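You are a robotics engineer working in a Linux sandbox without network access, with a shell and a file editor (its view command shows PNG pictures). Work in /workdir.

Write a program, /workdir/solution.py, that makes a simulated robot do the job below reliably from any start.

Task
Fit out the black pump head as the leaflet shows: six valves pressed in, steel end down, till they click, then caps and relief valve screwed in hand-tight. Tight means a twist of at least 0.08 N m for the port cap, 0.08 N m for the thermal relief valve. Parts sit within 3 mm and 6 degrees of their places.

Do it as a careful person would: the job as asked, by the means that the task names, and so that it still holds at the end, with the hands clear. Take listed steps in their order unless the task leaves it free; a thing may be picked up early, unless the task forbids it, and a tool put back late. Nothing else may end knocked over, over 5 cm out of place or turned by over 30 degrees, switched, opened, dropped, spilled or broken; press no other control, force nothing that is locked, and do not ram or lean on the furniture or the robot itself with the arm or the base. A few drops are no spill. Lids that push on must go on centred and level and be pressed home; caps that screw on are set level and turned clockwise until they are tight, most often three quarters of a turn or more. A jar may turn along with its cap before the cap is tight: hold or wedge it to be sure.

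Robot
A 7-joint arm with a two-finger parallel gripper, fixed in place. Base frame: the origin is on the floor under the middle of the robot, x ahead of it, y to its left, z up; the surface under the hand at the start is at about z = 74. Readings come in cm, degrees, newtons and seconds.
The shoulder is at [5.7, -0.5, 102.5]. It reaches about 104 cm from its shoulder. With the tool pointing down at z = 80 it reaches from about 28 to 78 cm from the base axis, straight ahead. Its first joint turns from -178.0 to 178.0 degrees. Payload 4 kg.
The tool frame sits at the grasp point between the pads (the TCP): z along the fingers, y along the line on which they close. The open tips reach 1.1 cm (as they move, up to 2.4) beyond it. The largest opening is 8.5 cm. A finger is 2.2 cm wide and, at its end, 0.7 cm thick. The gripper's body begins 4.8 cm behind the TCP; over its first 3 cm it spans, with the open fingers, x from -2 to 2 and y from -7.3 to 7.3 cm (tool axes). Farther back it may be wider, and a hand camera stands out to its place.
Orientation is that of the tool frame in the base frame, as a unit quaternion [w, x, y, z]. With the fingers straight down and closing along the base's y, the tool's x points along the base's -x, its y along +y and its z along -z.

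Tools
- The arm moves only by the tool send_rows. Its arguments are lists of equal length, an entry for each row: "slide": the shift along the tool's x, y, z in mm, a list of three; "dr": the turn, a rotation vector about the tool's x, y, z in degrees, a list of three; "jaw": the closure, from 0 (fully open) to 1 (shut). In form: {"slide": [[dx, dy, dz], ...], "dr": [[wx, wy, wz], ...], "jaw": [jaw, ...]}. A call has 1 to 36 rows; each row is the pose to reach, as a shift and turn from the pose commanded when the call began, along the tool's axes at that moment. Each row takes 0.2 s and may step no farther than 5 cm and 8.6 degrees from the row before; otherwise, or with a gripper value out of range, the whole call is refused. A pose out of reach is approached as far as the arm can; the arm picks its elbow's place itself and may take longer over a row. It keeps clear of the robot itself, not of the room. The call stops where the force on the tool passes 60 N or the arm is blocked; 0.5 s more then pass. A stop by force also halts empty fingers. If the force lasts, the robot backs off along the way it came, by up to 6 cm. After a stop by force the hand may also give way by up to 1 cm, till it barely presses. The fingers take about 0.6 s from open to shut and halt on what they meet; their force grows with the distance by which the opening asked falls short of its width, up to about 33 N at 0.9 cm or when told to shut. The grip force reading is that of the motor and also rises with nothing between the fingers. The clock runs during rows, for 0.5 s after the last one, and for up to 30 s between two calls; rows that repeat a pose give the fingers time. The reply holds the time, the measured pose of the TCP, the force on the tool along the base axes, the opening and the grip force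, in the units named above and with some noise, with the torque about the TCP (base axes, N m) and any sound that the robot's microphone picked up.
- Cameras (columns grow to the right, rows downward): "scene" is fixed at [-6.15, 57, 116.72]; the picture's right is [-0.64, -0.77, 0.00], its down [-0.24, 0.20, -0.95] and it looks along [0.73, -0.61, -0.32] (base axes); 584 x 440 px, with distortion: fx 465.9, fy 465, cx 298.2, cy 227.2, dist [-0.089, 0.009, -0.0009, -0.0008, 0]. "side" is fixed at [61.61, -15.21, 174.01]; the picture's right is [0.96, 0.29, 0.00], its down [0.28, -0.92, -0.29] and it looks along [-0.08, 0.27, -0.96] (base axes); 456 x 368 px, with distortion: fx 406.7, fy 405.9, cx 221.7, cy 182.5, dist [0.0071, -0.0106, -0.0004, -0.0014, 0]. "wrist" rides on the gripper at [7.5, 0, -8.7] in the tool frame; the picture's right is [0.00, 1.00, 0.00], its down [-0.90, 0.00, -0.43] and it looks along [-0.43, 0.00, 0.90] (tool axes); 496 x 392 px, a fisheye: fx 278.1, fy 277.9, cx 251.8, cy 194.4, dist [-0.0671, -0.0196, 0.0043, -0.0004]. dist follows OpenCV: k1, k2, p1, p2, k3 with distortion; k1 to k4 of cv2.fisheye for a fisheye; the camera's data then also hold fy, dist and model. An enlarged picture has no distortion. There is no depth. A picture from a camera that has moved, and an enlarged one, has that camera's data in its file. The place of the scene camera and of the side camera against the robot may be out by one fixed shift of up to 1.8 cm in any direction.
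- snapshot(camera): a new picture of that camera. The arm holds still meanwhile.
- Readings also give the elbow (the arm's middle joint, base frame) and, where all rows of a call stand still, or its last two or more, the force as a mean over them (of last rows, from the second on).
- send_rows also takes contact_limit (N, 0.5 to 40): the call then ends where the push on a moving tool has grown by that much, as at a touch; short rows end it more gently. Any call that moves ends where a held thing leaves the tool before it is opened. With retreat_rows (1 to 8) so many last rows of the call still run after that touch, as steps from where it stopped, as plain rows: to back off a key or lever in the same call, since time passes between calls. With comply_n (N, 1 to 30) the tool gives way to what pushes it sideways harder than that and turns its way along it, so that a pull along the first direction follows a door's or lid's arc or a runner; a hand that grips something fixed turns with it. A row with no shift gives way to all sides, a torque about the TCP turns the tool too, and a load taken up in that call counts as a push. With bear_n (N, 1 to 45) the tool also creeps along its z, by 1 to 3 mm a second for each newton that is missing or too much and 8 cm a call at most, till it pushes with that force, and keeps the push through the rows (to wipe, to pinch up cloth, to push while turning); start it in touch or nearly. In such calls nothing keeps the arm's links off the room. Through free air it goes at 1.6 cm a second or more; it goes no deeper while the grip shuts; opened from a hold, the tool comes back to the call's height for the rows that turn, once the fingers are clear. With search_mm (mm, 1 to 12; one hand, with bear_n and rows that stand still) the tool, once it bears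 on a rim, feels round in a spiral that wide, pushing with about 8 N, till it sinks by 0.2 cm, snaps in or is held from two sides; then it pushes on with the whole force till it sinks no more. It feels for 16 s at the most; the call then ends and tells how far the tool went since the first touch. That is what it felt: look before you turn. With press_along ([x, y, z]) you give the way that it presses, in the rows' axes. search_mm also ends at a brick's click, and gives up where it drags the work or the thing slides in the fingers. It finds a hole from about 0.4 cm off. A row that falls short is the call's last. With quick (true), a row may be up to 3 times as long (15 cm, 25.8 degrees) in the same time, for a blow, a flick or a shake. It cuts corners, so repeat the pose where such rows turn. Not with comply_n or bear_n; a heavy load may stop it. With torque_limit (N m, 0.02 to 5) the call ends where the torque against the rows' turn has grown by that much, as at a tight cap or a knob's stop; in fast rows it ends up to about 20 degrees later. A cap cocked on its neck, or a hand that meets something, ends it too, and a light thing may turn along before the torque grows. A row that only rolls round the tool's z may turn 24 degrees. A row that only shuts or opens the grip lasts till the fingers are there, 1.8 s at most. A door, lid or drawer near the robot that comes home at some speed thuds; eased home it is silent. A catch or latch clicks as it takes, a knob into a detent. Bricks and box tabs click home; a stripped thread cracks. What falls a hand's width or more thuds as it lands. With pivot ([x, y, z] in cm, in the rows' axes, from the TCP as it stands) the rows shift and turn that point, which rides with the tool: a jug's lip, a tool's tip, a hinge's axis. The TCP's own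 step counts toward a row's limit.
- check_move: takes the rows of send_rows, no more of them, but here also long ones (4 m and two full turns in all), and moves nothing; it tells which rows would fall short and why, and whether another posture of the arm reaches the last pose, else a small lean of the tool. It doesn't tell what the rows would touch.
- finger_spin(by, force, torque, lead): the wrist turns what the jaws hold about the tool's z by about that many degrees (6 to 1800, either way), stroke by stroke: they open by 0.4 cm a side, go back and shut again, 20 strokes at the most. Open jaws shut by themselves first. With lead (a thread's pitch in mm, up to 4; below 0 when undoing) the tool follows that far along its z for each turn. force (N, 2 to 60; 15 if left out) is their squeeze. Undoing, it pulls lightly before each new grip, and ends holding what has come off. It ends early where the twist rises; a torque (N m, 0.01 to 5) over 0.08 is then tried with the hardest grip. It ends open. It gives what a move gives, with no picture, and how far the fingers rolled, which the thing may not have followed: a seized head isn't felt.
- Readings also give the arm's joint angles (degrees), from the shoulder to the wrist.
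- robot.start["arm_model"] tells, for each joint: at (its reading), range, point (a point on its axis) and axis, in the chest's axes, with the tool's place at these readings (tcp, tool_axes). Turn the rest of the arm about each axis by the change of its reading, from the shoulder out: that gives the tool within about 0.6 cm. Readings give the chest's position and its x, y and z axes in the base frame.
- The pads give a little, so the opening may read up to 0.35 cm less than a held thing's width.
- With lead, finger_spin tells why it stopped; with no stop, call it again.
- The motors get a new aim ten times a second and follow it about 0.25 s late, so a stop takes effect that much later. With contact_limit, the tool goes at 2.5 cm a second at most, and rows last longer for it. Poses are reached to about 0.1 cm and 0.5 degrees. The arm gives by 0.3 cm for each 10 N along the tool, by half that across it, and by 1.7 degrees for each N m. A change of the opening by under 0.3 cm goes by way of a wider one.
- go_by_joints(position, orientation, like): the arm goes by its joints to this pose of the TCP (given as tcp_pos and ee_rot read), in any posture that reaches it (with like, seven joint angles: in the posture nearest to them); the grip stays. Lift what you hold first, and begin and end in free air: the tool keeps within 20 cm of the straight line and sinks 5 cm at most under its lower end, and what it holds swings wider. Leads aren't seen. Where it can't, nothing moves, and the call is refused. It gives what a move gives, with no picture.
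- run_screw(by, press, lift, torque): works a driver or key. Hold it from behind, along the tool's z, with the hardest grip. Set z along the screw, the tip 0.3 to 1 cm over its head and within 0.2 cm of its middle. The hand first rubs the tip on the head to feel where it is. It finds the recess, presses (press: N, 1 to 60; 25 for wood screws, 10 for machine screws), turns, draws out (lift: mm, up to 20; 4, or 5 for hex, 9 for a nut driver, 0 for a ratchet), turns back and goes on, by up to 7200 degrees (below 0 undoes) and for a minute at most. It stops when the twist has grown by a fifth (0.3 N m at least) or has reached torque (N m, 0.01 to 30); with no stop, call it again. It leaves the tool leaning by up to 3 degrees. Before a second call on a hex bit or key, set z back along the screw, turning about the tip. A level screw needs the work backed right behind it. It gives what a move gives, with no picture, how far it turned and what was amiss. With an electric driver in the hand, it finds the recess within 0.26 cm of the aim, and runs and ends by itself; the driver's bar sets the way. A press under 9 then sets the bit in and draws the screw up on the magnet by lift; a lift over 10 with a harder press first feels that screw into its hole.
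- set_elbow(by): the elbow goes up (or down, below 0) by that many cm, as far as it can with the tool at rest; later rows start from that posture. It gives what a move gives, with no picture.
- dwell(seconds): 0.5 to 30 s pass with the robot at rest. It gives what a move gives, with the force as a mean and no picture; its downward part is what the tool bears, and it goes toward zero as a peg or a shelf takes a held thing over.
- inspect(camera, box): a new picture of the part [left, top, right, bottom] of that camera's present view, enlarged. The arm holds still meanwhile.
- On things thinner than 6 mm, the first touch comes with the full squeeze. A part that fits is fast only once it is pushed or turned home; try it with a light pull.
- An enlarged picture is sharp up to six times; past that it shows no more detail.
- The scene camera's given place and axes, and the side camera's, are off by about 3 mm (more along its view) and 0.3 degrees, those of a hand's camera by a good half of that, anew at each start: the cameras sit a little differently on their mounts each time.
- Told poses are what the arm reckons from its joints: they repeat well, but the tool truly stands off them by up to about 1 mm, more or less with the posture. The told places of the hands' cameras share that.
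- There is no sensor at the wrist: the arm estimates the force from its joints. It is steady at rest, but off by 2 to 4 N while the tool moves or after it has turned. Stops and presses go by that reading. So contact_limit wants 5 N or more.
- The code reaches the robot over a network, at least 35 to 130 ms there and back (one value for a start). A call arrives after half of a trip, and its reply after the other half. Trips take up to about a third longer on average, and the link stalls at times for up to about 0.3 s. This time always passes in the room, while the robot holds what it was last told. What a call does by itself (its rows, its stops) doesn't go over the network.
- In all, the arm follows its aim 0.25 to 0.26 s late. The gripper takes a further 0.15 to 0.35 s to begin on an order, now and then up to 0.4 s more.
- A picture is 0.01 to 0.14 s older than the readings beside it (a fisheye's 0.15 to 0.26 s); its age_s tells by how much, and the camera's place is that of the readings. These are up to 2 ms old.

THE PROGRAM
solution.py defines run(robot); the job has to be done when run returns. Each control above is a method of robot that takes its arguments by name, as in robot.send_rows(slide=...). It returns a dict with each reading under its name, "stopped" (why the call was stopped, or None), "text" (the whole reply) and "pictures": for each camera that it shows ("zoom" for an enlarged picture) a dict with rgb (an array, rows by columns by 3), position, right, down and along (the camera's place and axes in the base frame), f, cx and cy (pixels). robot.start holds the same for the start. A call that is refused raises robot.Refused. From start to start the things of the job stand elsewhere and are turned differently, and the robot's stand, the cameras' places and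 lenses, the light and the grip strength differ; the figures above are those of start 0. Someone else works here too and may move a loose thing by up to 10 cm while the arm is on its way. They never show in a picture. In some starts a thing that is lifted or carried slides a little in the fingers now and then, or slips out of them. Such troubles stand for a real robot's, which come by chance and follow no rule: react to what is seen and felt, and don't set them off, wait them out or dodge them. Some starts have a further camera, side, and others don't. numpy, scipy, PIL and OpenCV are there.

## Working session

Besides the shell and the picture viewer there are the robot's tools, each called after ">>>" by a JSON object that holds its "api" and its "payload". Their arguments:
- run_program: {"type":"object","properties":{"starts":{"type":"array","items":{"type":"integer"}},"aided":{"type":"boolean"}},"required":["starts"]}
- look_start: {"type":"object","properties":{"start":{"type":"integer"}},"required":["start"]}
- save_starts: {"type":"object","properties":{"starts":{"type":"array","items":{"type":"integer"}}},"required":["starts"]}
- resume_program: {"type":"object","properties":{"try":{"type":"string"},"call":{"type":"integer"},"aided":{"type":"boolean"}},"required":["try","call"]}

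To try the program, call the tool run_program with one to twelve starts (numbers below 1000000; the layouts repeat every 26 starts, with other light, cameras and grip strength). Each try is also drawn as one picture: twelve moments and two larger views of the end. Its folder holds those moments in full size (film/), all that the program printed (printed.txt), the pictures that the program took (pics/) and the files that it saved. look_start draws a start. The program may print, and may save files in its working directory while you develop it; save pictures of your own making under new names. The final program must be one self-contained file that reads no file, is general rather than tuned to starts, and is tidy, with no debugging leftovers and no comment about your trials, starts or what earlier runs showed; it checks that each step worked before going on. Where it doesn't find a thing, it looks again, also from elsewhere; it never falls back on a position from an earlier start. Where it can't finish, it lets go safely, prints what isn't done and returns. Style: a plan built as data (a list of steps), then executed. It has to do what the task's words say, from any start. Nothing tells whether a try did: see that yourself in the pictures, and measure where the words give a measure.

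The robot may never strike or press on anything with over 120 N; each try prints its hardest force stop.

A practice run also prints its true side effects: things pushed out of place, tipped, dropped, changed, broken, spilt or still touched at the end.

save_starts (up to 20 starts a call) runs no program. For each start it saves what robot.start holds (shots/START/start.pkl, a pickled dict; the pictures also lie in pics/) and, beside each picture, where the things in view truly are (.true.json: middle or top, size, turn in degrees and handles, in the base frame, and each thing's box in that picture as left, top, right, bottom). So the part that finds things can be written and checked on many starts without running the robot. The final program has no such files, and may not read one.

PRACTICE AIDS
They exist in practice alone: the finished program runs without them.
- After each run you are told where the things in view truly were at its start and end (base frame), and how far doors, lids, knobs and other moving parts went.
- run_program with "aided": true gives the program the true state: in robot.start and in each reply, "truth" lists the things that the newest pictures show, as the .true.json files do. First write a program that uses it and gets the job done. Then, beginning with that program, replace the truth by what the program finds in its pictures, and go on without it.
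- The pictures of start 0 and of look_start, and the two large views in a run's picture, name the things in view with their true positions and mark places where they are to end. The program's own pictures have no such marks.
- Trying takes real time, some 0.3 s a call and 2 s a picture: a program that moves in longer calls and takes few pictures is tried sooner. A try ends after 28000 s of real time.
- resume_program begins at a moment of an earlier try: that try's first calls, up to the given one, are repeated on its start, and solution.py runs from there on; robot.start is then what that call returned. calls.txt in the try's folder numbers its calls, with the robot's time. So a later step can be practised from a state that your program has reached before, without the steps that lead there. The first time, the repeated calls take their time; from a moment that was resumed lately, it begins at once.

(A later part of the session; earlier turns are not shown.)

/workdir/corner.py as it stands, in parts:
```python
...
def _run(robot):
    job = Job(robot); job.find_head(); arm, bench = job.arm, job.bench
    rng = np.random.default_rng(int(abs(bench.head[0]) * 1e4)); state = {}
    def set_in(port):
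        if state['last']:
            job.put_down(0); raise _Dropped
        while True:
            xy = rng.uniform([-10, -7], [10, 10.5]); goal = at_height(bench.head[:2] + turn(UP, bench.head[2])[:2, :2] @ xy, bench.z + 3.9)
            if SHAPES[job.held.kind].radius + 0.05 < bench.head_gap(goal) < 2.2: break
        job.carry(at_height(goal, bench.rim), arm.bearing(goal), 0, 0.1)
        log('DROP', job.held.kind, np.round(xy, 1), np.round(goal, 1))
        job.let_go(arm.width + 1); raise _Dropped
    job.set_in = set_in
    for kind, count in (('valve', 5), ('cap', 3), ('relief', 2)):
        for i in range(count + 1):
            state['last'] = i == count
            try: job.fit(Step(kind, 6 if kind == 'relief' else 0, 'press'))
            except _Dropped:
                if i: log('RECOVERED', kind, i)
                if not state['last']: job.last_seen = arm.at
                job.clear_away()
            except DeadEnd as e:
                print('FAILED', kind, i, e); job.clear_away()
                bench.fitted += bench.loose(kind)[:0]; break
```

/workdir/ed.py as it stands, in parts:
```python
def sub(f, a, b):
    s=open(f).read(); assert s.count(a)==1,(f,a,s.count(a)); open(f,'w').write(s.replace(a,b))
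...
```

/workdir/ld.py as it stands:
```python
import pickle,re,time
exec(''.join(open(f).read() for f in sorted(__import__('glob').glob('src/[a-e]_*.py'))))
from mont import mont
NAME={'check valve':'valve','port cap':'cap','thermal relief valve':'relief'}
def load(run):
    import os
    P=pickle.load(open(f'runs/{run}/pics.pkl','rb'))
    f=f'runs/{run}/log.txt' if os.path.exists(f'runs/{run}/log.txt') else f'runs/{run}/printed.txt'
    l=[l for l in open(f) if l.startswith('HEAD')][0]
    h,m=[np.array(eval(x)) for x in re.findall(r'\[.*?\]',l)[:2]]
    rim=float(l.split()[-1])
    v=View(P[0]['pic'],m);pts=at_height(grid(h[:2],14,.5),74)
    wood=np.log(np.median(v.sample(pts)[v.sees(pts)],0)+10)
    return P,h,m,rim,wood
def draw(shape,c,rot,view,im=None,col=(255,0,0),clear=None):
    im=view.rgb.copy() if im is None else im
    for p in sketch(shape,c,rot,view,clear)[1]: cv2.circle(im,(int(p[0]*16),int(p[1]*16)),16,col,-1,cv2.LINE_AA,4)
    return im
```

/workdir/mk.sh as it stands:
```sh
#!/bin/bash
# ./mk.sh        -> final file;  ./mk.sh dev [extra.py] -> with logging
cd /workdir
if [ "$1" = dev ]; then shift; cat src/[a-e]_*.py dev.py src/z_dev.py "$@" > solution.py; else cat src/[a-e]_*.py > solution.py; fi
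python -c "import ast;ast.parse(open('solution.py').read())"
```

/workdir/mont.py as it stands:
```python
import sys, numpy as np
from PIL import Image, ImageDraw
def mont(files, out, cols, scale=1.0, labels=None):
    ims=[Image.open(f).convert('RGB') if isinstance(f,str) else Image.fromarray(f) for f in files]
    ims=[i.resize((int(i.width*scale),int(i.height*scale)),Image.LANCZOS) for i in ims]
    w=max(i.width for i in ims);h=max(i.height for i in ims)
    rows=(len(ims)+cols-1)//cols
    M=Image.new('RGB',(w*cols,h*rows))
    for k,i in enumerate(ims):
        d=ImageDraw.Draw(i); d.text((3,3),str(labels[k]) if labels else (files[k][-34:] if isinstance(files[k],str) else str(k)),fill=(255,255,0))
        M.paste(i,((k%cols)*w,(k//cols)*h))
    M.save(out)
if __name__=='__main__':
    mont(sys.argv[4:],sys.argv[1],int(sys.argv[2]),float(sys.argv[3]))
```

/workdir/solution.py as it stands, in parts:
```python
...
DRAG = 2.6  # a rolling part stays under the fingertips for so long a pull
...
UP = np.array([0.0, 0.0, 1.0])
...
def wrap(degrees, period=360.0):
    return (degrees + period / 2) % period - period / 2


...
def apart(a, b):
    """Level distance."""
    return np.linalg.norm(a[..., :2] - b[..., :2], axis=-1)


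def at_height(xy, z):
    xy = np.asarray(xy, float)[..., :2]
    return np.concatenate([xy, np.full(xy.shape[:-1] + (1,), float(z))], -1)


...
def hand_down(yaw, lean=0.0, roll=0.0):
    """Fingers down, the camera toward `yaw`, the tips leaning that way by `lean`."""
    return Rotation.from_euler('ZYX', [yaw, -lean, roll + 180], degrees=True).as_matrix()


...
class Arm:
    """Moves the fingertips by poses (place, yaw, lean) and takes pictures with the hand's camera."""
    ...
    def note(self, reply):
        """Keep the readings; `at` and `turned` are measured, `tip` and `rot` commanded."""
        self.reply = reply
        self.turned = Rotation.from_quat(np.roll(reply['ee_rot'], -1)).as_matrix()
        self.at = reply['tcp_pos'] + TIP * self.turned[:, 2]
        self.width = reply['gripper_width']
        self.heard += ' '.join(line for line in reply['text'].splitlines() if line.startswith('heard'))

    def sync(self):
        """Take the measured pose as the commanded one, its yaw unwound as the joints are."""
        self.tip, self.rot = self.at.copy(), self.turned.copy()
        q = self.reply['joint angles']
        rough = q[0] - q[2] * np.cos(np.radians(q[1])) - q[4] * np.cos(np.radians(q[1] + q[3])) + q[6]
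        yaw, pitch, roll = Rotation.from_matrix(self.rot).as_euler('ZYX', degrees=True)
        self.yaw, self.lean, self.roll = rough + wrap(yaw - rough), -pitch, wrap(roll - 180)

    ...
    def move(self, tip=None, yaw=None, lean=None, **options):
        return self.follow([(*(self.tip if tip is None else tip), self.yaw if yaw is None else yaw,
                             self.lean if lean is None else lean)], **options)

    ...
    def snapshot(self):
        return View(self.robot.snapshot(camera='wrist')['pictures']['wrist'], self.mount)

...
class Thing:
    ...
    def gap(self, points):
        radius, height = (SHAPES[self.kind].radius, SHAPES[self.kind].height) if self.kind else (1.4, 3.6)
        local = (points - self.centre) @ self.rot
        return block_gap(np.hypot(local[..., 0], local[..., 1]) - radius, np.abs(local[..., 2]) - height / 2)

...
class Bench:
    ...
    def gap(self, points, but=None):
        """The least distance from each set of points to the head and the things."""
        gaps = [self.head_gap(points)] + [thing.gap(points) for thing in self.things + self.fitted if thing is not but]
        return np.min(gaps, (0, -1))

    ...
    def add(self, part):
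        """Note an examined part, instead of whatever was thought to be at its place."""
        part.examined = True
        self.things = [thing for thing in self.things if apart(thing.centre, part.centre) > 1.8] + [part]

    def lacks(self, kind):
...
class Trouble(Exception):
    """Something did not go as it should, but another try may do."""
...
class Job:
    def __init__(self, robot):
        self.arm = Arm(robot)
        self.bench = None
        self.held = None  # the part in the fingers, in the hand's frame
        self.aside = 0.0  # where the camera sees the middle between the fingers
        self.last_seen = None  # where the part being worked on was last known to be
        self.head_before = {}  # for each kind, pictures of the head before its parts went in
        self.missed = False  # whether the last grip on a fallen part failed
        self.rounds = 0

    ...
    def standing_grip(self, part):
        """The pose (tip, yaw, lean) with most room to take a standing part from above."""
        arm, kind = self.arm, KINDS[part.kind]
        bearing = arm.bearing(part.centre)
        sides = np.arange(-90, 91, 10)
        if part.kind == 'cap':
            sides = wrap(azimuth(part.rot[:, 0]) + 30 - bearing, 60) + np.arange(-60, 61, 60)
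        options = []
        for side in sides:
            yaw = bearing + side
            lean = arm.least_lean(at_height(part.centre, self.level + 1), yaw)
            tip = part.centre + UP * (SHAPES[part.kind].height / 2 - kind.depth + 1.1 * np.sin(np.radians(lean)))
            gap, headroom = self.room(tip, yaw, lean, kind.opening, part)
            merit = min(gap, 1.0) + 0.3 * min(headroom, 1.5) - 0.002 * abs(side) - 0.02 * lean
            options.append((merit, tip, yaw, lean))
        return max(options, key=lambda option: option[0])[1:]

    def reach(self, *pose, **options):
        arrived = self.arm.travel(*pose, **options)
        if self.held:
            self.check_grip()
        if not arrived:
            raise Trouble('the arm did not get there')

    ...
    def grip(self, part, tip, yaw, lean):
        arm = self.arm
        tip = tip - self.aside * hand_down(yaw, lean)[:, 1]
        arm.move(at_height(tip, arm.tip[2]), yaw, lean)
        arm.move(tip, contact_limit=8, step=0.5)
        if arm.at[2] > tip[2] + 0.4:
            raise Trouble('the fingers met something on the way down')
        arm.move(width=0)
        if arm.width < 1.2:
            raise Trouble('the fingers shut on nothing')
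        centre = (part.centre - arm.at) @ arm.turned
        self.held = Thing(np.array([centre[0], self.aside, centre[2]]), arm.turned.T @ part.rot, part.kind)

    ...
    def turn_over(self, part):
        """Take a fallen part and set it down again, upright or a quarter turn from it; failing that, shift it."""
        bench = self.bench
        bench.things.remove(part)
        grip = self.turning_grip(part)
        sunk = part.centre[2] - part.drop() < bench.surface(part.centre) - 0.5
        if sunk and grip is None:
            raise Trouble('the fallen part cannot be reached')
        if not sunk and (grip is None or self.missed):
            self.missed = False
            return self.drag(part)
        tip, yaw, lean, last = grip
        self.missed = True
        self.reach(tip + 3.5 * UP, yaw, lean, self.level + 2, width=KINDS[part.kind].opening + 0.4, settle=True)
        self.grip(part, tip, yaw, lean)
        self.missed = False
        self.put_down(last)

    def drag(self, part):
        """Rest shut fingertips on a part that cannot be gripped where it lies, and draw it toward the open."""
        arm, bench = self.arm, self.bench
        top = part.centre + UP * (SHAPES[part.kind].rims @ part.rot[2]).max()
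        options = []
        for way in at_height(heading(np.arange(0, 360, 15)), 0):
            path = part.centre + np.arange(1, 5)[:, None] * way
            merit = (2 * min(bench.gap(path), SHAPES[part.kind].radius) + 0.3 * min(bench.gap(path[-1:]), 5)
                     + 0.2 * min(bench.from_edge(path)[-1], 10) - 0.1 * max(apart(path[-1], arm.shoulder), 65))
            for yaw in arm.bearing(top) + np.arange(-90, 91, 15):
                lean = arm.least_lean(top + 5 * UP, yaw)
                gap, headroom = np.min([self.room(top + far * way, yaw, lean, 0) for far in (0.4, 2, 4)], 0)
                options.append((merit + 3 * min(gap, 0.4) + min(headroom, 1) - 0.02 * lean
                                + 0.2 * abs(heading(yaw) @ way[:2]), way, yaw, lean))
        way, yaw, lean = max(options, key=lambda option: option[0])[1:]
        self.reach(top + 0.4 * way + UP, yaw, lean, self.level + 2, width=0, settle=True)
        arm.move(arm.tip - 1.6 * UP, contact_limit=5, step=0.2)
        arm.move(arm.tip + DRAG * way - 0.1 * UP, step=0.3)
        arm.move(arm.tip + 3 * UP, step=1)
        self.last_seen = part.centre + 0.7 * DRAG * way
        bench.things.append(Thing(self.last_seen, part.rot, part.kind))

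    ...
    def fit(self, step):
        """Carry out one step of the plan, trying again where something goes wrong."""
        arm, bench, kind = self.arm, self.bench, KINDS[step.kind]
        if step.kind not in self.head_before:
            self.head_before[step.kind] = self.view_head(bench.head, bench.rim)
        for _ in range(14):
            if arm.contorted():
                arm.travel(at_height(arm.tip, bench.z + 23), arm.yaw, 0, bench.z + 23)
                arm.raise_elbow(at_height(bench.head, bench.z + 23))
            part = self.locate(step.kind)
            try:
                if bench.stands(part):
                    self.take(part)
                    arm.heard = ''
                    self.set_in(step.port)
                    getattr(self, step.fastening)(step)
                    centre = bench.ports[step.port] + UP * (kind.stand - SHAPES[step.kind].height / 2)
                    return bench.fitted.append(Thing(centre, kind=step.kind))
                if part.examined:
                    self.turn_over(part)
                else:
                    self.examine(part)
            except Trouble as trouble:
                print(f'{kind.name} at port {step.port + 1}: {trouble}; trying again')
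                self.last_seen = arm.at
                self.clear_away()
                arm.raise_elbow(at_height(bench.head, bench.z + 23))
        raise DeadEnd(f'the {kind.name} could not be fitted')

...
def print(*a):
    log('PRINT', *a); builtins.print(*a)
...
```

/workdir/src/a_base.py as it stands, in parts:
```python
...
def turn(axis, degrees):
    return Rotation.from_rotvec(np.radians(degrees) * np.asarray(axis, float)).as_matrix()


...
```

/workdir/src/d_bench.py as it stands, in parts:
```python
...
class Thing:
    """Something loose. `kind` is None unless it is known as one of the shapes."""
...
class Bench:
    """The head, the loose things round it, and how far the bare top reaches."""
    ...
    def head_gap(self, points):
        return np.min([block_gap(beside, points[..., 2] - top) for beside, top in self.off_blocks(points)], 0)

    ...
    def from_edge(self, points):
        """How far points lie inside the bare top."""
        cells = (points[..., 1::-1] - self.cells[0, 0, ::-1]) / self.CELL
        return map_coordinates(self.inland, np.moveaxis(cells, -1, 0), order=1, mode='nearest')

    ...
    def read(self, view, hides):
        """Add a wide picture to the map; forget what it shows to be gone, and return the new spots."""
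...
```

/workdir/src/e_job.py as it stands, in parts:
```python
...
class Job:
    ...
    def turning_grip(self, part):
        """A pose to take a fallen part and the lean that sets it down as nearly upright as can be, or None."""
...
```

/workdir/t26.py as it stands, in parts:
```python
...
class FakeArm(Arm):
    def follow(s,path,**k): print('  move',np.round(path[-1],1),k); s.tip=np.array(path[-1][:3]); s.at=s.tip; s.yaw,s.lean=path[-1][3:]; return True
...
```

View /workdir/runs/016_start64/film.png

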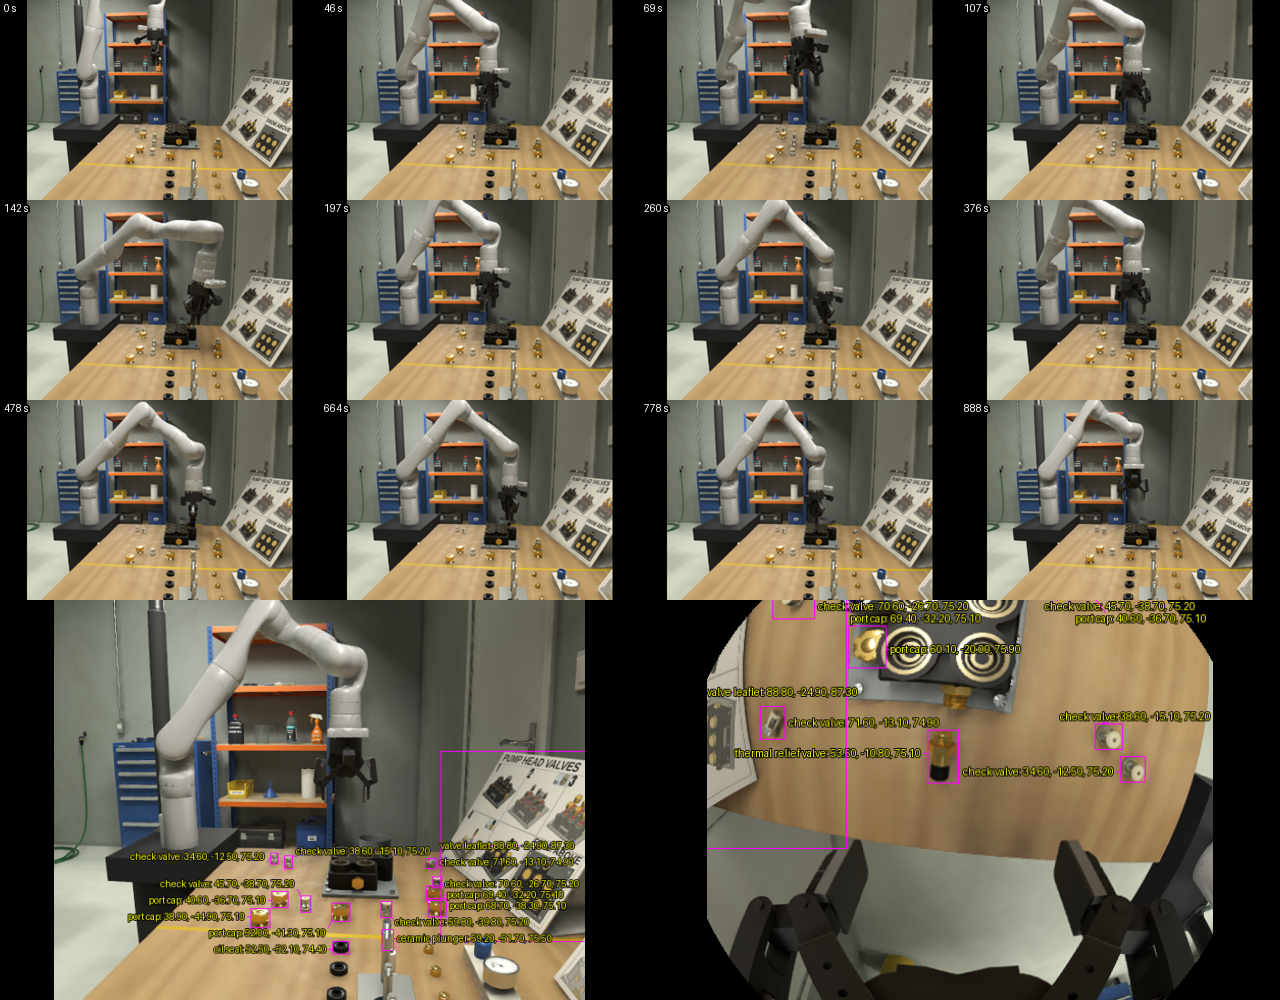

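```bash
cd /workdir && cp -r src old/src_016 && grep -n "< survey" runs/016_start64/log.txt | cut -c1-900 | sed -n '3p;6p'; cat t26.py; sed -n 275,282p runs/016_start64/calls.txt | cut -c1-150
cat > x1.py <<'EOF'


def run(robot):
    arm = Arm.__new__(Arm); arm.robot = robot; arm.mount = np.zeros(6); arm.heard = ''; arm.note(robot.start); arm.sync(); arm.jaw = 1.0
    def where(p):
        T = robot.snapshot(camera='side' if 0 else 'wrist')['truth']
        t = min(T, key=lambda t: np.linalg.norm(np.subtract(t['centre'], p)))
        return np.array(t['centre']), t
    p = np.array([60.5, -19.75, 75.9]); way = np.array([1.0, 0, 0]); yaw = arm.yaw
    for force, back in ((4, 0), (12, 0), (25, 0)):
        arm.move(at_height(arm.tip, 84), width=4); p, t = where(p); print('before', t['centre'], t['tilt'])
        arm.move(p + 2.1 * UP + 0.3 * way, width=0, settle=True)
        arm.move(arm.tip - 1.6 * UP, contact_limit=5, step=0.2); print('touch', arm.at.round(2), arm.reply['force'])
        arm.follow([(*arm.tip, arm.yaw, arm.lean)] * 6, bear_n=force); arm.sync(); print('bear', arm.at.round(2), arm.reply['force'], arm.reply['stopped'])
        arm.move(arm.tip + 1.2 * way, step=0.15, bear_n=force); arm.sync(); print('pulled', arm.at.round(2), arm.reply['force'], arm.reply['stopped'])
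        arm.move(at_height(arm.tip, 84), width=4); p, t = where(p); print('after', force, t['centre'], t['tilt'])
EOF
cat src/[a-d]_*.py x1.py > solution.py
```

```text
170:< survey None None[65.6, -56.8] plunger[59.3, -51.5] None[70.2, -52.4] None[73.4, -52.4] None[65.4, -51.0] cap[68.8, -38.2] cap[69.5, -32.1] valve[70.7, -26.6] relief[59.5, -10.5] cap[40.7, -36.6] cap[39.2, -20.9] valve[38.7, -14.9] valve[34.7, -12.4] None[23.2, -1.0] None[23.4, -47.2] cap[38.9, -44.8] cap[52.0, -41.2] valve[45.7, -38.6] seal[52.6, -63.5] plunger[59.2, -63.1] plunger[59.2, -57.3] seal[52.6, -57.7] seal[52.6, -51.9] None[82.0, -45.8] None[75.8, -6.2] None[65.4, -62.6] valve[59.8, -39.9] None[58.0, -13.2] None[72.0, -57.8]
exec(open('ld.py').read())
class R: start=pickle.load(open('shots/13/start.pkl','rb'))
class FakeArm(Arm):
    def follow(s,path,**k): print('  move',np.round(path[-1],1),k); s.tip=np.array(path[-1][:3]); s.at=s.tip; s.yaw,s.lean=path[-1][3:]; return True
for run,kind,c,t,az in [('015_start56','valve',[65.1,27.82,75.76],95,-127),('015_start57','valve',[65.56,27.2,76.12],0,0),('015_start57','valve',[67.37,24.23,76.09],0,0),('015_start53','valve',[70.09,48.5,74.93],93,-24),('015_start54','valve',[47.37,42.21,79.72],26,180),('015_start54','cap',[24.57,35.7,75.27],90,152),('014_start52','cap',[58.57,17.18,81.57],144,20),('014_start52','relief',[65.34,32.97,75.05],95,-83)]:
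    P,h,m,rim,_=load(run); mp=pickle.load(open(f'runs/{run}/maps.pkl','rb'))[0]
    j=Job(R); j.arm=FakeArm(R); b=j.bench=Bench(h,rim); b.inland=mp[1].astype(float)
    p=Thing(np.array(c),turn(UP,az)@turn([0,1,0],t),kind); t0=time.time()
    g=j.turning_grip(p); print(run,kind,c,g and [np.round(x,1) for x in g],round(time.time()-t0,1))
    if g is None: j.drag(p); print(round(time.time()-t0,1))
275 434.6 s send_rows
276 434.7 s inspect
277 437.7 s send_rows
278 437.8 s inspect
279 449.8 s send_rows
280 451.9 s send_rows
281 454.3 s send_rows
282 455.5 s send_rows
```

>>> {"api": "resume_program", "payload": {"try": "016_start64", "call": 279, "aided": true}}

```text
start 64: the program ran to its end; ended at 480 s after 24 calls; force stops 1, the hardest at 60 N; side effects: none; picture: runs/017_start64/film.png
truly, at the start (base frame, cm): check valve middle [45.1, -30.0, 75.2], turned 45.0 degrees; check valve middle [34.6, -12.5, 75.2], turned -76.0 degrees; check valve middle [38.6, -15.1, 75.2], turned 57.0 degrees; check valve middle [45.7, -38.7, 75.2], turned -80.0 degrees; check valve middle [70.6, -26.7, 75.2], turned 55.0 degrees; check valve middle [44.5, -22.3, 75.2], turned 95.0 degrees; port cap middle [40.6, -36.7, 75.1], turned 147.0 degrees; port cap middle [52.0, -41.3, 75.1], turned 156.0 degrees; port cap middle [39.1, -21.0, 75.1], turned -155.0 degrees; port cap middle [68.7, -38.3, 75.1], turned -140.0 degrees; port cap middle [69.4, -32.2, 75.1], turned 32.0 degrees; port cap middle [38.9, -44.9, 75.1], turned 137.0 degrees; thermal relief valve middle [59.4, -10.6, 76.1], turned -165.0 degrees
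truly, at the end (base frame, cm): check valve middle [57.7, -12.7, 74.9], turned -4.0 degrees; check valve middle [34.6, -12.5, 75.2], turned -76.0 degrees; check valve middle [38.6, -15.1, 75.2], turned 57.0 degrees; check valve middle [45.7, -38.7, 75.2], turned -80.0 degrees; check valve middle [70.6, -26.7, 75.2], turned 55.0 degrees; check valve middle [59.8, -39.8, 75.2], turned 79.0 degrees; port cap middle [40.6, -36.7, 75.1], turned 147.0 degrees; port cap middle [52.0, -41.3, 75.1], turned 156.0 degrees; port cap middle [64.9, -19.9, 75.3], turned 170.0 degrees; port cap middle [68.7, -38.3, 75.1], turned -140.0 degrees; port cap middle [69.4, -32.2, 75.1], turned 32.0 degrees; port cap middle [38.9, -44.9, 75.1], turned 137.0 degrees; thermal relief valve middle [59.4, -10.6, 76.1], turned -165.0 degrees; valve leaflet middle [88.8, -24.9, 87.3], turned -79.0 degrees; ceramic plunger middle [59.2, -51.7, 75.5], turned 95.0 degrees; plunger nut middle [65.2, -52.1, 74.6], turned 95.0 degrees
truly, parts that move: light switch rocker turns from -7 (shut) to 7 (open) degrees: 7 at the start, 7 to 7 on the way, 7 at the end
before [60.6, -19.9, 75.9] 0
touch [ 60.87 -19.92  77.05] [1.4, -0.8, 0.5]
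bear [ 60.89 -19.93  77.04] [-0.4, 0.0, 3.5] None
pulled [ 62.05 -19.97  77.04] [-1.5, 0.3, 3.8] None
after 4 [61.3, -19.9, 75.9] 0
before [61.3, -19.9, 75.9] 0
touch [ 61.78 -19.9   77.54] [0.2, -1.0, 0.0]
bear [ 61.8  -19.95  77.05] [-4.3, -0.5, 12.5] None
pulled [ 62.95 -20.11  77.06] [-5.3, 0.5, 12.6] None
after 12 [62.3, -20.0, 75.9] 0
before [62.3, -20.0, 75.9] 0
touch [ 62.59 -19.84  77.05] [-1.1, 1.2, 1.6]
bear [ 62.63 -19.84  77.03] [-8.4, 4.1, 24.2] None
pulled [ 64.59 -19.97  76.96] [0.2, 0.5, 26.6] None
after 25 [64.9, -19.9, 75.3] 90
```

```bash
cd /workdir && cat ld.py && cat > t27.py <<'EOF'
exec(open('ld.py').read())
class R: start=pickle.load(open('shots/13/start.pkl','rb'))
for run,kind,c,t,az in [('016_start64','valve',[57.75,-12.56,74.93],94,90),('016_start64','relief',[53.47,-10.68,75.03],95,89),('016_start65','valve',[49.79,33.41,74.96],94,154),('016_start66','relief',[64.29,-33.03,75.13],95,21),('016_start66','valve',[69.62,-15.38,74.98],94,-91),('016_start66','cap',[54.43,-35.57,75.35],91,85)]:
    P,h,m,rim,_=load(run); mp=pickle.load(open(f'runs/{run}/maps.pkl','rb'))[-1]
    j=Job(R); b=j.bench=Bench(h,rim); b.inland=mp[1].astype(float)
    p=Thing(np.array(c),turn(UP,az)@turn([0,1,0],t),kind)
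    g=j.turning_grip(p); print(run,kind,c,'inland',b.from_edge(p.centre[None]).round(1),'headgap',b.head_gap(p.centre).round(1),g and [np.round(x,1) for x in g])
    T=P[-1]['truth']
EOF
python t27.py; for s in 65 66; do grep "< survey" runs/016_start$s/log.txt | tail -1 | cut -c1-1100; done
```

```text
import pickle,re,time
exec(''.join(open(f).read() for f in sorted(__import__('glob').glob('src/[a-e]_*.py'))))
from mont import mont
NAME={'check valve':'valve','port cap':'cap','thermal relief valve':'relief'}
def load(run):
    import os
    P=pickle.load(open(f'runs/{run}/pics.pkl','rb'))
    f=f'runs/{run}/log.txt' if os.path.exists(f'runs/{run}/log.txt') else f'runs/{run}/printed.txt'
    l=[l for l in open(f) if l.startswith('HEAD')][0]
    h,m=[np.array(eval(x)) for x in re.findall(r'\[.*?\]',l)[:2]]
    rim=float(l.split()[-1])
    v=View(P[0]['pic'],m);pts=at_height(grid(h[:2],14,.5),74)
    wood=np.log(np.median(v.sample(pts)[v.sees(pts)],0)+10)
    return P,h,m,rim,wood
def draw(shape,c,rot,view,im=None,col=(255,0,0),clear=None):
    im=view.rgb.copy() if im is None else im
    for p in sketch(shape,c,rot,view,clear)[1]: cv2.circle(im,(int(p[0]*16),int(p[1]*16)),16,col,-1,cv2.LINE_AA,4)
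    return im
016_start64 valve [57.75, -12.56, 74.93] inland [12.4] headgap 2.4 [array([ 57.8, -12.6,  74.8]), np.float64(90.0), np.int64(-35), np.float64(59.0)]
016_start64 relief [53.47, -10.68, 75.03] inland [10.7] headgap 3.9 [array([53.5, -9.4, 74.3]), np.float64(-91.0), np.int64(5), np.float64(0.0)]
016_start65 valve [49.79, 33.41, 74.96] inland [10.9] headgap 3.4 [array([49.5, 33.6, 74.3]), np.float64(-26.0), np.int64(5), np.float64(1.0)]
016_start66 relief [64.29, -33.03, 75.13] inland [16.7] headgap 4.7 [array([ 65.6, -32.5,  74.3]), np.float64(21.0), np.int64(5), np.float64(10.0)]
016_start66 valve [69.62, -15.38, 74.98] inland [12.7] headgap 1.7 None
016_start66 cap [54.43, -35.57, 75.35] inland [26.3] headgap 7.3 [array([ 54.5, -35.3,  74.7]), np.float64(-95.0), np.int64(15), np.float64(14.0)]
< survey None plunger[82.0, 8.7] None[86.0, 13.3] None[90.6, 15.9] None[92.6, 18.1] None[91.0, 18.3] cap[76.0, 31.2] cap[49.4, 36.0] valve[51.7, 42.4] cap[53.1, 4.0] valve[37.1, 19.2] cap[67.5, 6.0] cap[71.7, 12.0] seal[85.8, -4.6] seal[81.7, -0.5] plunger[90.2, 0.4] seal[77.6, 3.6] plunger[86.1, 4.6] None[89.8, 8.9] None[20.6, 19.3] None[53.4, -13.7] None[94.2, 5.1] None[97.0, 9.5] seal[95.4, 13.7] valve[60.6, 2.4] valve[48.7, 10.5] valve[43.1, 17.2] valve[49.3, 32.9] cap[70.0, 29.9]
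< survey None None[78.6, -48.1] None[75.4, -47.9] None[70.6, -46.1] None[79.8, -42.1] cap[62.1, -36.1] cap[68.0, -33.5] valve[72.4, -10.7] valve[69.2, -5.3] valve[70.4, 1.4] None[28.4, -42.5] None[39.0, -41.9] cap[40.8, -42.1] valve[57.1, -36.9] seal[57.6, -58.9] plunger[64.3, -58.5] plunger[64.3, -52.7] seal[57.6, -53.1] None[70.0, -52.3] plunger[64.3, -46.9] seal[57.6, -47.2] None[28.6, 4.1] None[70.6, -57.7] None[75.6, -57.3] None[77.4, -52.7] valve[43.0, -35.1] None[69.6, -17.3] cap[47.0, -53.1] cap[52.9, -39.1] cap[47.0, -19.1] None[77.2, -58.7] None[63.8, -33.3] None[66.0, -33.1]
```

```bash
cd /workdir && tail -26 runs/017_start64/calls.txt | cut -c1-200; ls runs/017_start64
```

```text
278 437.8 s inspect
279 449.8 s send_rows
280 450.8 s send_rows
281 450.9 s snapshot
282 452.3 s send_rows
283 454.4 s send_rows
284 456.2 s send_rows
285 458.6 s send_rows
286 460.1 s send_rows
287 460.2 s snapshot
288 460.9 s send_rows
289 461.0 s snapshot
290 462.2 s send_rows
291 464.4 s send_rows
292 466.2 s send_rows
293 468.6 s send_rows
294 470.1 s send_rows
295 470.1 s snapshot
296 470.9 s send_rows
297 471.0 s snapshot
298 472.4 s send_rows
299 473.7 s send_rows
300 475.5 s send_rows
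301 477.9 s send_rows
302 479.4 s send_rows
303 479.5 s snapshot
calls.txt
film
film.png
pics
printed.txt
solution.py
```

```bash
cd /workdir && n=$(grep -n "PRINT valve at port 1: the fingers met" runs/016_start65/log.txt | head -1 | cut -d: -f1); sed -n "$((n-32)),$((n+22))p" runs/016_start65/log.txt | grep -v inspect | cut -c1-210 | sed 's/; the commanded.*//'; echo; n=$(grep -n "DROP relief" runs/016_start67/log.txt | head -1 | cut -d: -f1); tail -n +$n runs/016_start67/log.txt | grep -E "changes|search_head|recognise" | cut -c1-260 | head -20
```

```text
  #392 send_rows t=601.0 p=[46.58, 37.96, 99.33] F=[2.1, 2.6, 0.0] w=8.52 g=0.0 q=[69, 33, 44, 80, -26, 66, 20]  
< recognise None [56.22, 56.06, 75.25] T:check valve [51.7, 42.5, 75.2] tilt 0 yaw 97.0 p0.15/0.50 r0.14/0.00 v0.13/0.74 v0.11/0.78 c0.11/0.00 r0.10/0.00
  #395 send_rows t=603.7 p=[35.36, 22.84, 99.37] F=[0.7, 1.9, -1.0] w=8.52 g=0.2 q=[85, 6, 52, 114, -7, 53, 8]  
< recognise None [26.02, 12.66, 75.25] T:check valve [37.0, 19.4, 75.2] tilt 0 yaw -105.0 p0.19/0.50 v0.11/0.76 s0.11/0.50 v0.10/0.72 r0.09/0.35 c0.09/0.00
< recognise <valve [44.05, 15.64, 75.25] tilt 0 az 0 x -0> [42.42, 17.06, 75.25] T:check valve [44.0, 15.8, 75.2] tilt 0 yaw 10.0 v0.72/0.80 r0.46/0.02 p0.43/0.50 v0.41/0.74 r0.40/0.16 s0.22/0.50
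< survey None plunger[82.0, 8.7] None[86.0, 13.3] None[90.6, 15.9] None[92.6, 18.1] None[91.0, 18.3] cap[76.0, 31.2] cap[49.4, 36.0] valve[51.7, 42.4] cap[53.1, 4.0] cap[55.9, 12.4] valve[37.1, 19.2] cap[67.5, 
> search_head (valve)
> view_head ([58.62, 24.46, 314.88],79.85)
  #399 send_rows t=608.2 p=[60.23, 20.89, 88.16] F=[0.0, 0.6, -0.5] w=8.52 g=0.0 q=[30, 45, 19, 71, -15, 66, 104]  
  #401 send_rows t=611.5 p=[58.41, 24.8, 88.25] F=[-0.8, 0.9, 0.4] w=8.52 g=0.0 q=[46, 49, 42, 72, -32, 71, 14]  
  #402 send_rows t=614.6 p=[56.89, 28.11, 88.21] F=[1.2, 1.8, 0.2] w=8.52 g=0.1 q=[56, 55, 59, 72, -46, 77, -64]  
  #404 send_rows t=618.0 p=[54.95, 22.78, 88.2] F=[0.9, 1.3, -0.7] w=8.52 g=0.1 q=[47, 44, 41, 82, -30, 66, 23]  
< view_head (.,.,.) 
< changes [[71.82, 26.26, 74.85], [52.62, 29.06, 78.65]] 
  #406 send_rows t=620.9 p=[71.75, 25.98, 86.78] F=[0.6, 2.2, -0.9] w=8.52 g=0.1 q=[23, 66, 20, 30, -26, 85, 79]  
  #408 send_rows t=624.0 p=[71.62, 26.19, 86.76] F=[0.0, 1.7, 0.0] w=8.52 g=0.1 q=[30, 65, 34, 33, -31, 84, 10]  
  #410 send_rows t=627.0 p=[71.57, 26.45, 86.8] F=[0.2, 1.6, -0.4] w=8.52 g=0.1 q=[35, 68, 47, 31, -36, 86, -61]  
< recognise None [71.82, 26.26, 75.05] T:port cap [75.9, 31.4, 75.1] tilt 0 yaw 80.0 v0.25/0.81 v0.24/0.77 v0.23/0.75 v0.23/0.72 v0.22/0.81 v0.22/0.80
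  #412 send_rows t=632.4 p=[43.88, 35.86, 87.18] F=[1.1, 2.1, -1.0] w=8.52 g=0.1 q=[70, 44, 46, 87, -34, 64, -54]  
  #414 send_rows t=635.5 p=[43.21, 23.21, 87.19] F=[0.1, 1.2, -0.8] w=8.52 g=0.1 q=[51, 31, 28, 104, -19, 50, 18]  
  #416 send_rows t=638.6 p=[52.53, 29.06, 87.16] F=[0.0, 0.9, -1.7] w=8.52 g=0.1 q=[37, 41, 9, 80, -7, 60, 75]  
< recognise None [52.62, 29.06, 78.85] T:port cap [49.3, 36.2, 75.1] tilt 0 yaw 34.0 v0.31/0.39 v0.29/0.43 v0.29/0.37 v0.28/0.43 v0.28/0.43 v0.24/0.39
< locate <valve [44.04, 15.65, 75.28] tilt 0 az 92 x -2> 
> take (<valve [44.04, 15.65, 75.28] tilt 0 az 92 x -2>)
< standing_grip ([44.04, 15.65, 75.48],22.35,0) 
  #418 send_rows t=645.1 p=[44.0, 15.65, 81.39] F=[0.4, 1.3, -0.5] w=2.76 g=0.0 q=[42, 35, 28, 112, -25, 39, 24]  
< recognise <valve [44.02, 15.64, 75.25] tilt 0 az 0 x -0> [44.04, 15.65, 75.28] T:check valve [44.0, 15.8, 75.2] tilt 0 yaw 10.0 v0.93/0.73 v0.47/0.66
> grip (<valve [44.02, 15.64, 75.25] tilt 0 az 0 x -0>,[44.02, 15.64, 75.48],22.35,0)
  #420 send_rows t=646.0 p=[44.01, 15.66, 81.41] F=[0.2, 1.1, -0.5] w=2.76 g=0.0 q=[42, 34, 28, 112, -25, 39, 24]  
  #421 send_rows{'contact_limit': 8} t=648.4 p=[43.99, 15.66, 78.25] F=[-0.6, -0.1, 1.9] w=2.76 g=0.0 q=[39, 38, 24, 114, -27, 34, 26] stopped in row 8: CONTACT
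! grip Trouble('the fingers met something on the way down')
! take Trouble('the fingers met something on the way down')
PRINT valve at port 1: the fingers met something on the way down; trying again
> clear_away ()
  #422 send_rows t=649.7 p=[43.99, 15.66, 78.25] F=[0.1, 1.0, 0.6] w=3.56 g=0.1 q=[39, 38, 24, 114, -27, 34, 26]  
  #423 send_rows t=650.9 p=[43.91, 15.66, 89.75] F=[-0.6, 1.4, 1.5] w=3.56 g=0.0 q=[45, 26, 32, 107, -17, 52, 17]  
  #424 go_by_joints t=653.9 p=[58.64, 24.45, 99.41] F=[-0.4, -0.6, 1.0] w=3.56 g=0.0 q=[25, 40, 0, 58, 0, 82, 0]  
> survey ()
  #425 send_rows t=656.0 p=[51.44, 4.94, 99.29] F=[1.4, 2.0, 0.3] w=8.48 g=0.1 q=[10, 16, 5, 99, -2, 55, 2]  
< recognise None [40.42, -2.94, 75.25] T:port cap [53.0, 4.2, 75.1] tilt 0 yaw -138.0 v0.15/0.75 c0.13/0.01 v0.12/0.70 p0.11/0.50 s0.11/0.50 c0.10/0.01
< recognise None [38.02, 0.66, 75.25] T:check valve [48.7, 10.6, 75.2] tilt 0 yaw -60.0 v0.15/0.77 v0.14/0.69 p0.13/0.50 r0.12/0.00 c0.12/0.00 c0.11/0.00
  #429 send_rows t=659.2 p=[68.82, 12.52, 99.25] F=[1.3, 0.9, 0.9] w=8.48 g=0.0 q=[13, 41, 3, 58, -3, 72, 1]  
  #431 send_rows t=661.7 p=[70.9, 30.16, 99.31] F=[0.2, 1.5, 0.3] w=8.48 g=0.0 q=[25, 55, 1, 30, -1, 84, 0]  
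  #433 send_rows t=664.1 p=[56.05, 40.0, 99.39] F=[0.6, 0.8, 0.8] w=8.48 g=0.0 q=[37, 41, -2, 58, 2, 71, -1]  
< recognise None [69.82, 45.46, 75.25] T:port cap [75.9, 31.4, 75.1] tilt 0 yaw 80.0 v0.21/0.81 c0.21/0.00 v0.18/0.83 c0.16/0.00 p0.14/0.50 s0.14/0.50
  #436 send_rows t=666.8 p=[39.13, 31.64, 99.38] F=[2.1, 0.8, 1.6] w=8.48 g=0.1 q=[39, 16, -6, 98, 2, 55, -2]  
  #438 send_rows t=669.2 p=[36.39, 14.22, 99.26] F=[1.3, 0.8, 0.3] w=8.48 g=0.0 q=[26, 0, 2, 118, -1, 52, 0]  
< recognise None [31.22, 7.26, 75.25] T:check valve [37.0, 19.4, 75.2] tilt 0 yaw -105.0 p0.17/0.50 r0.17/0.00 v0.15/0.80 r0.14/0.00 c0.14/0.00 c0.14/0.00
< recognise None [29.42, 8.86, 75.25] T:check valve [37.0, 19.4, 75.2] tilt 0 yaw -105.0 p0.20/0.50 r0.18/0.00 v0.17/0.80 v0.13/0.75 c0.13/0.00 s0.11/0.50
< recognise <valve [44.05, 15.64, 75.25] tilt 0 az 0 x -2> [44.22, 16.46, 75.25] T:check valve [44.0, 15.8, 75.2] tilt 0 yaw 10.0 v0.77/0.90 p0.61/0.50 r0.56/0.00 r0.47/0.00 v0.41/0.89 s0.27/0.50
< recognise <valve [44.06, 15.64, 75.25] tilt 0 az 0 x 0> [42.42, 16.66, 75.25] T:check valve [44.0, 15.8, 75.2] tilt 0 yaw 10.0 v0.90/0.89 p0.60/0.50 r0.56/0.00 v0.55/0.89 r0.51/0.00 s0.37/0.50
< survey None plunger[82.0, 8.7] None[86.0, 13.3] None[90.6, 15.9] None[92.6, 18.1] None[91.0, 18.3] cap[76.0, 31.2] cap[49.4, 36.0] valve[51.7, 42.4] cap[53.1, 4.0] cap[55.9, 12.4] valve[37.1, 19.2] cap[67.5, 
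> search_head (valve)
> view_head ([58.62, 24.46, 314.88],79.85)
  #444 send_rows t=674.5 p=[60.31, 20.78, 88.2] F=[-1.0, -0.6, 1.3] w=8.48 g=0.1 q=[16, 46, -9, 70, 7, 66, 89]  

< recognise None [77.24, -14.06, 75.24] T:check valve [70.8, -23.6, 75.2] tilt 0 yaw -68.0 c0.24/0.00 v0.18/0.79 c0.18/0.00 v0.17/0.81 r0.17/0.00 s0.15/0.50
< recognise None [76.04, -0.06, 75.24] T:check valve [72.2, -1.1, 75.2] tilt 0 yaw -73.0 p0.16/0.50 c0.15/0.00 v0.12/0.81 v0.11/0.84 s0.11/0.50 r0.11/0.00
< recognise None [80.44, 4.94, 75.24] T:check valve [72.2, -1.1, 75.2] tilt 0 yaw -73.0 c0.14/0.00 v0.10/0.77 v0.10/0.72 p0.09/0.50 r0.09/0.00 c0.09/0.00
< recognise <valve [66.3, 3.26, 75.24] tilt 0 az 0 x -1> [64.84, 4.74, 75.24] T:check valve [66.2, 3.1, 75.2] tilt 0 yaw -179.0 v0.75/0.74 p0.38/0.50 v0.37/0.65 r0.34/0.00 r0.25/0.00 c0.24/0.00
< recognise None [22.24, -10.46, 75.24] T:port cap [35.3, -23.1, 75.1] tilt 0 yaw -91.0 p0.20/0.50 v0.13/0.79 r0.13/0.39 r0.12/0.02 c0.12/0.00 v0.11/0.76
< recognise None [22.44, -21.46, 75.24] T:port cap [35.3, -23.1, 75.1] tilt 0 yaw -91.0 p0.18/0.50 c0.18/0.00 v0.11/0.77 v0.10/0.73 c0.08/0.00 s0.07/0.50
< recognise <cap [37.95, -43.47, 75.14] tilt 0 az 0 x 32> [40.24, -43.06, 75.24] T:port cap [37.9, -43.5, 75.1] tilt 0 yaw -89.0 c0.70/0.96 r0.24/0.75 c0.23/0.76 r0.21/0.46 v0.21/0.25 v0.18/0.29
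> search_head (relief)
< changes [[61.84, -22.26, 75.84], [52.84, -11.26, 78.64]] 
< recognise None [61.84, -22.26, 76.04] T:port cap [60.2, -22.8, 75.9] tilt 0 yaw 61.0 r0.73/0.87 r0.54/0.86 r0.36/0.88 r0.33/0.87 r0.33/0.87 r0.16/0.71
< recognise None [52.84, -11.26, 78.84] T:port cap [55.5, 1.1, 75.1] tilt 0 yaw -28.0 r0.17/0.45 r0.17/0.45 r0.16/0.58 r0.16/0.45 r0.15/0.56 r0.14/0.57
< recognise None [65.64, -46.06, 75.04] T:plunger nut [65.2, -47.1, 74.6] tilt 0 yaw 95.0 p0.38/0.50 s0.33/0.50 v0.29/0.14 v0.23/0.14 r0.15/0.22 v0.14/0.34
< recognise None [77.44, -40.66, 75.04] T:inlet strai [71.7, -50.9, 76.3] tilt 0 yaw -90.0 v0.34/0.55 v0.31/0.48 c0.26/0.29 c0.26/0.29 c0.26/0.29 v0.25/0.63
< recognise None [70.44, -47.46, 75.04] T:inlet strai [71.7, -50.9, 76.3] tilt 0 yaw -90.0 v0.27/0.60 v0.25/0.58 p0.25/0.50 v0.24/0.85 v0.24/0.82 v0.23/0.62
< recognise None [73.64, -47.86, 75.04] T:inlet strai [71.7, -50.9, 76.3] tilt 0 yaw -90.0 v0.33/0.60 v0.27/0.62 v0.27/0.62 p0.25/0.50 v0.24/0.83 s0.24/0.50
< recognise None [65.24, -51.86, 75.04] T:plunger nut [65.2, -52.9, 74.6] tilt 0 yaw 138.0 p0.36/0.50 s0.34/0.50 v0.31/0.14 v0.26/0.12 r0.17/0.22 r0.15/0.01
< recognise <cap [37.97, -43.39, 75.22] tilt 0 az 98 x 31> [36.04, -42.86, 75.04] T:port cap [37.9, -43.5, 75.1] tilt 0 yaw -89.0 c0.64/0.73 c0.33/0.72 v0.23/0.40 r0.21/0.54 s0.21/0.50 v0.21/0.39
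< recognise None [45.04, 5.34, 75.24] T:port cap [55.5, 1.1, 75.1] tilt 0 yaw -28.0 p0.24/0.50 v0.16/0.77 v0.13/0.73 r0.13/0.01 c0.12/0.00 s0.11/0.50
< recognise None [74.84, 5.34, 75.24] T:check valve [72.2, -1.1, 75.2] tilt 0 yaw -73.0 c0.22/0.00 p0.19/0.50 v0.15/0.79 r0.15/0.00 v0.14/0.75 r0.14/0.00
< recognise None [38.44, 5.74, 75.24] T:port cap [55.5, 1.1, 75.1] tilt 0 yaw -28.0 p0.16/0.50 v0.10/0.72 r0.10/0.01 v0.09/0.75 s0.08/0.50 c0.08/0.01
```

```bash
cd /workdir && for s in 66 67; do for n in $(grep -n "! carry Trouble" runs/016_start$s/log.txt | cut -d: -f1); do sed -n "$((n-14)),$((n))p" runs/016_start$s/log.txt | grep -E "turn_over|turning|#|free_place" | tail -7 | cut -c1-200 | sed 's/; the commanded.*//; s/ q=\[[^]]*\]//'; echo; done; done
```

```text
  #517 send_rows t=817.2 p=[47.64, -51.77, 76.47] F=[0.2, -0.4, -1.1] w=4.52 g=0.0  
  #518 send_rows t=818.4 p=[47.68, -51.76, 79.44] F=[0.3, 0.1, 0.0] w=4.52 g=0.0  
  #519 send_rows t=822.5 p=[48.77, -31.62, 81.36] F=[-0.4, -0.3, -0.6] w=3.84 g=0.1  
  #521 send_rows t=823.4 p=[48.97, -31.41, 81.41] F=[0.1, -1.1, -0.5] w=3.84 g=0.0  
  #522 send_rows{'contact_limit': 8} t=825.6 p=[48.89, -31.43, 77.46] F=[-0.5, -0.1, -0.1] w=3.84 g=0.0  
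  #523 send_rows t=826.7 p=[48.89, -31.42, 77.45] F=[-0.5, -0.6, -0.4] w=2.68 g=26.3  
  #524 send_rows t=828.5 p=[52.32, -26.19, 85.88] F=[0.5, 1.5, -0.2] w=0.0 g=19.5 stopped in row 7: the held thing left the tool;meas 

  #652 send_rows t=1010.2 p=[46.95, -19.16, 81.4] F=[-0.6, -0.1, 0.8] w=3.8 g=0.0  
  #654 send_rows t=1011.2 p=[46.97, -19.15, 81.43] F=[-0.5, -0.2, 0.8] w=3.8 g=0.1  
  #655 send_rows{'contact_limit': 8} t=1013.3 p=[47.01, -19.14, 77.51] F=[-0.3, -0.8, 0.1] w=3.8 g=0.1  
  #656 send_rows t=1014.6 p=[47.01, -19.13, 77.54] F=[0.4, -0.3, 0.0] w=2.72 g=26.0  
< free_place ([46.95, -19.12, 74.06],39.98) 
  #657 send_rows t=1018.0 p=[46.95, -19.09, 86.02] F=[0.5, -1.0, -0.6] w=0.0 g=19.4 stopped in row 7: the held thing left the tool;meas 

< turning_grip ([57.91, -7.92, 74.82],90.26,-35,59.92) 
  #210 send_rows t=303.3 p=[57.89, -6.58, 80.25] F=[-0.4, -2.5, 1.6] w=3.23 g=0.0  
  #211 send_rows t=304.1 p=[57.9, -6.58, 80.28] F=[-0.6, -2.7, 1.6] w=3.23 g=0.0  
  #212 send_rows{'contact_limit': 8} t=306.2 p=[57.88, -6.6, 76.79] F=[1.1, 1.9, 0.4] w=3.23 g=0.2  
  #213 send_rows t=307.4 p=[57.89, -6.63, 76.82] F=[2.0, 1.4, 1.1] w=1.6 g=28.7  
< free_place ([41.84, -28.86, 74.04],51.17) 
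  #214 send_rows t=313.9 p=[40.44, -30.26, 78.41] F=[1.3, 2.7, -1.8] w=0.0 g=20.6 stopped in row 22: the held thing left the tool;meas ['heard: thud']

< turning_grip ([58.66, -4.52, 74.74],13.90,-30,60.17) 
  #638 send_rows t=999.9 p=[59.79, -4.22, 80.29] F=[2.7, -1.3, 0.9] w=4.15 g=0.1  
  #639 send_rows t=1000.7 p=[59.79, -4.21, 80.3] F=[2.8, -1.0, 0.8] w=4.15 g=0.1  
  #640 send_rows{'contact_limit': 8} t=1002.8 p=[59.76, -4.3, 76.73] F=[-1.2, 0.5, 0.2] w=4.15 g=0.1  
  #641 send_rows t=1004.9 p=[59.75, -4.29, 76.73] F=[-1.6, 0.5, 0.2] w=2.72 g=28.4  
< free_place ([49.84, -38.86, 74.04],48.46) 
  #642 send_rows t=1008.2 p=[56.29, -14.36, 85.83] F=[-2.6, 0.9, 0.3] w=0.0 g=23.4 stopped in row 9: the held thing left the tool;meas 
```

```bash
cd /workdir && cat ed.py && cat > e1.py <<'EOF'
exec(open('ed.py').read())
sub(E, """        self.reach(top + 0.4 * way + UP, yaw, lean, self.level + 2, width=0, settle=True)
        arm.move(arm.tip - 1.6 * UP, contact_limit=5, step=0.2)
        arm.move(arm.tip + DRAG * way - 0.1 * UP, step=0.3)
""", """        start = top + 0.4 * way + 0.8 * UP
        self.reach(start, yaw, lean, self.level + 2, width=0, settle=True)
        arm.follow([(*start, yaw, lean)] * 6 + [(*(start + DRAG * way), yaw, lean)], step=0.2, settle=True, bear_n=8)
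""")
sub(E, "self.missed = False  # whether the last grip on a fallen part failed", "self.missed = None  # the hand's yaw at the last grip, if that failed")
sub(E, """            merit = min(gap, 1.0) + 0.3 * min(headroom, 1.5) - 0.002 * abs(side) - 0.02 * lean
""", """            again = self.missed is not None and abs(wrap(yaw - self.missed, 180)) < 50
            merit = min(gap, 1.0) + 0.3 * min(headroom, 1.5) - 0.002 * abs(side) - 0.02 * lean - 0.5 * again
""")
sub(E, """        tip = tip - self.aside * hand_down(yaw, lean)[:, 1]
        arm.move(at_height(tip, arm.tip[2]), yaw, lean)
""", """        tip = tip - self.aside * hand_down(yaw, lean)[:, 1]
        self.missed = yaw
        arm.move(at_height(tip, arm.tip[2]), yaw, lean)
""")
sub(E, """            raise Trouble('the fingers shut on nothing')
""", """            raise Trouble('the fingers shut on nothing')
        self.missed = None
""")
sub(E, """        if not sunk and (grip is None or self.missed):
            self.missed = False
            return self.drag(part)
        tip, yaw, lean, last = grip
        self.missed = True
""", """        if not sunk and (grip is None or self.missed is not None):
            self.missed = None
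            return self.drag(part)
        tip, yaw, lean, last = grip
        self.missed = yaw
""")
sub(E, """        self.grip(part, tip, yaw, lean)
        self.missed = False
""", """        self.grip(part, tip, yaw, lean)
""")
sub(E, "for _ in range(14):", "for _ in range(24):")
sub(D, """        self.things = [thing for thing in self.things if apart(thing.centre, part.centre) > 1.8] + [part]
""", """        self.things = [thing for thing in self.things if apart(thing.centre, part.centre) > 1.7
                       and (thing.kind or part.gap(thing.centre) > 1.2)] + [part]
""")
EOF
python e1.py && ./mk.sh dev corner.py && sed -i 's/bench.fitted += bench.loose(kind)\[:0\]; break/return/' corner.py && ./mk.sh dev corner.py && tail -5 solution.py
```

```text
def sub(f, a, b):
    s=open(f).read(); assert s.count(a)==1,(f,a,s.count(a)); open(f,'w').write(s.replace(a,b))
def between(f, a, b, new):
    s=open(f).read(); i=s.index(a); j=s.index(b,i) if b else len(s); open(f,'w').write(s[:i]+new+s[j:])
A,B,C,D,E=[f'src/{n}.py' for n in ('a_base','b_shape','c_arm','d_bench','e_job')]
                if not state['last']: job.last_seen = arm.at
                job.clear_away()
            except DeadEnd as e:
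                print('FAILED', kind, i, e); job.clear_away()
                return
```

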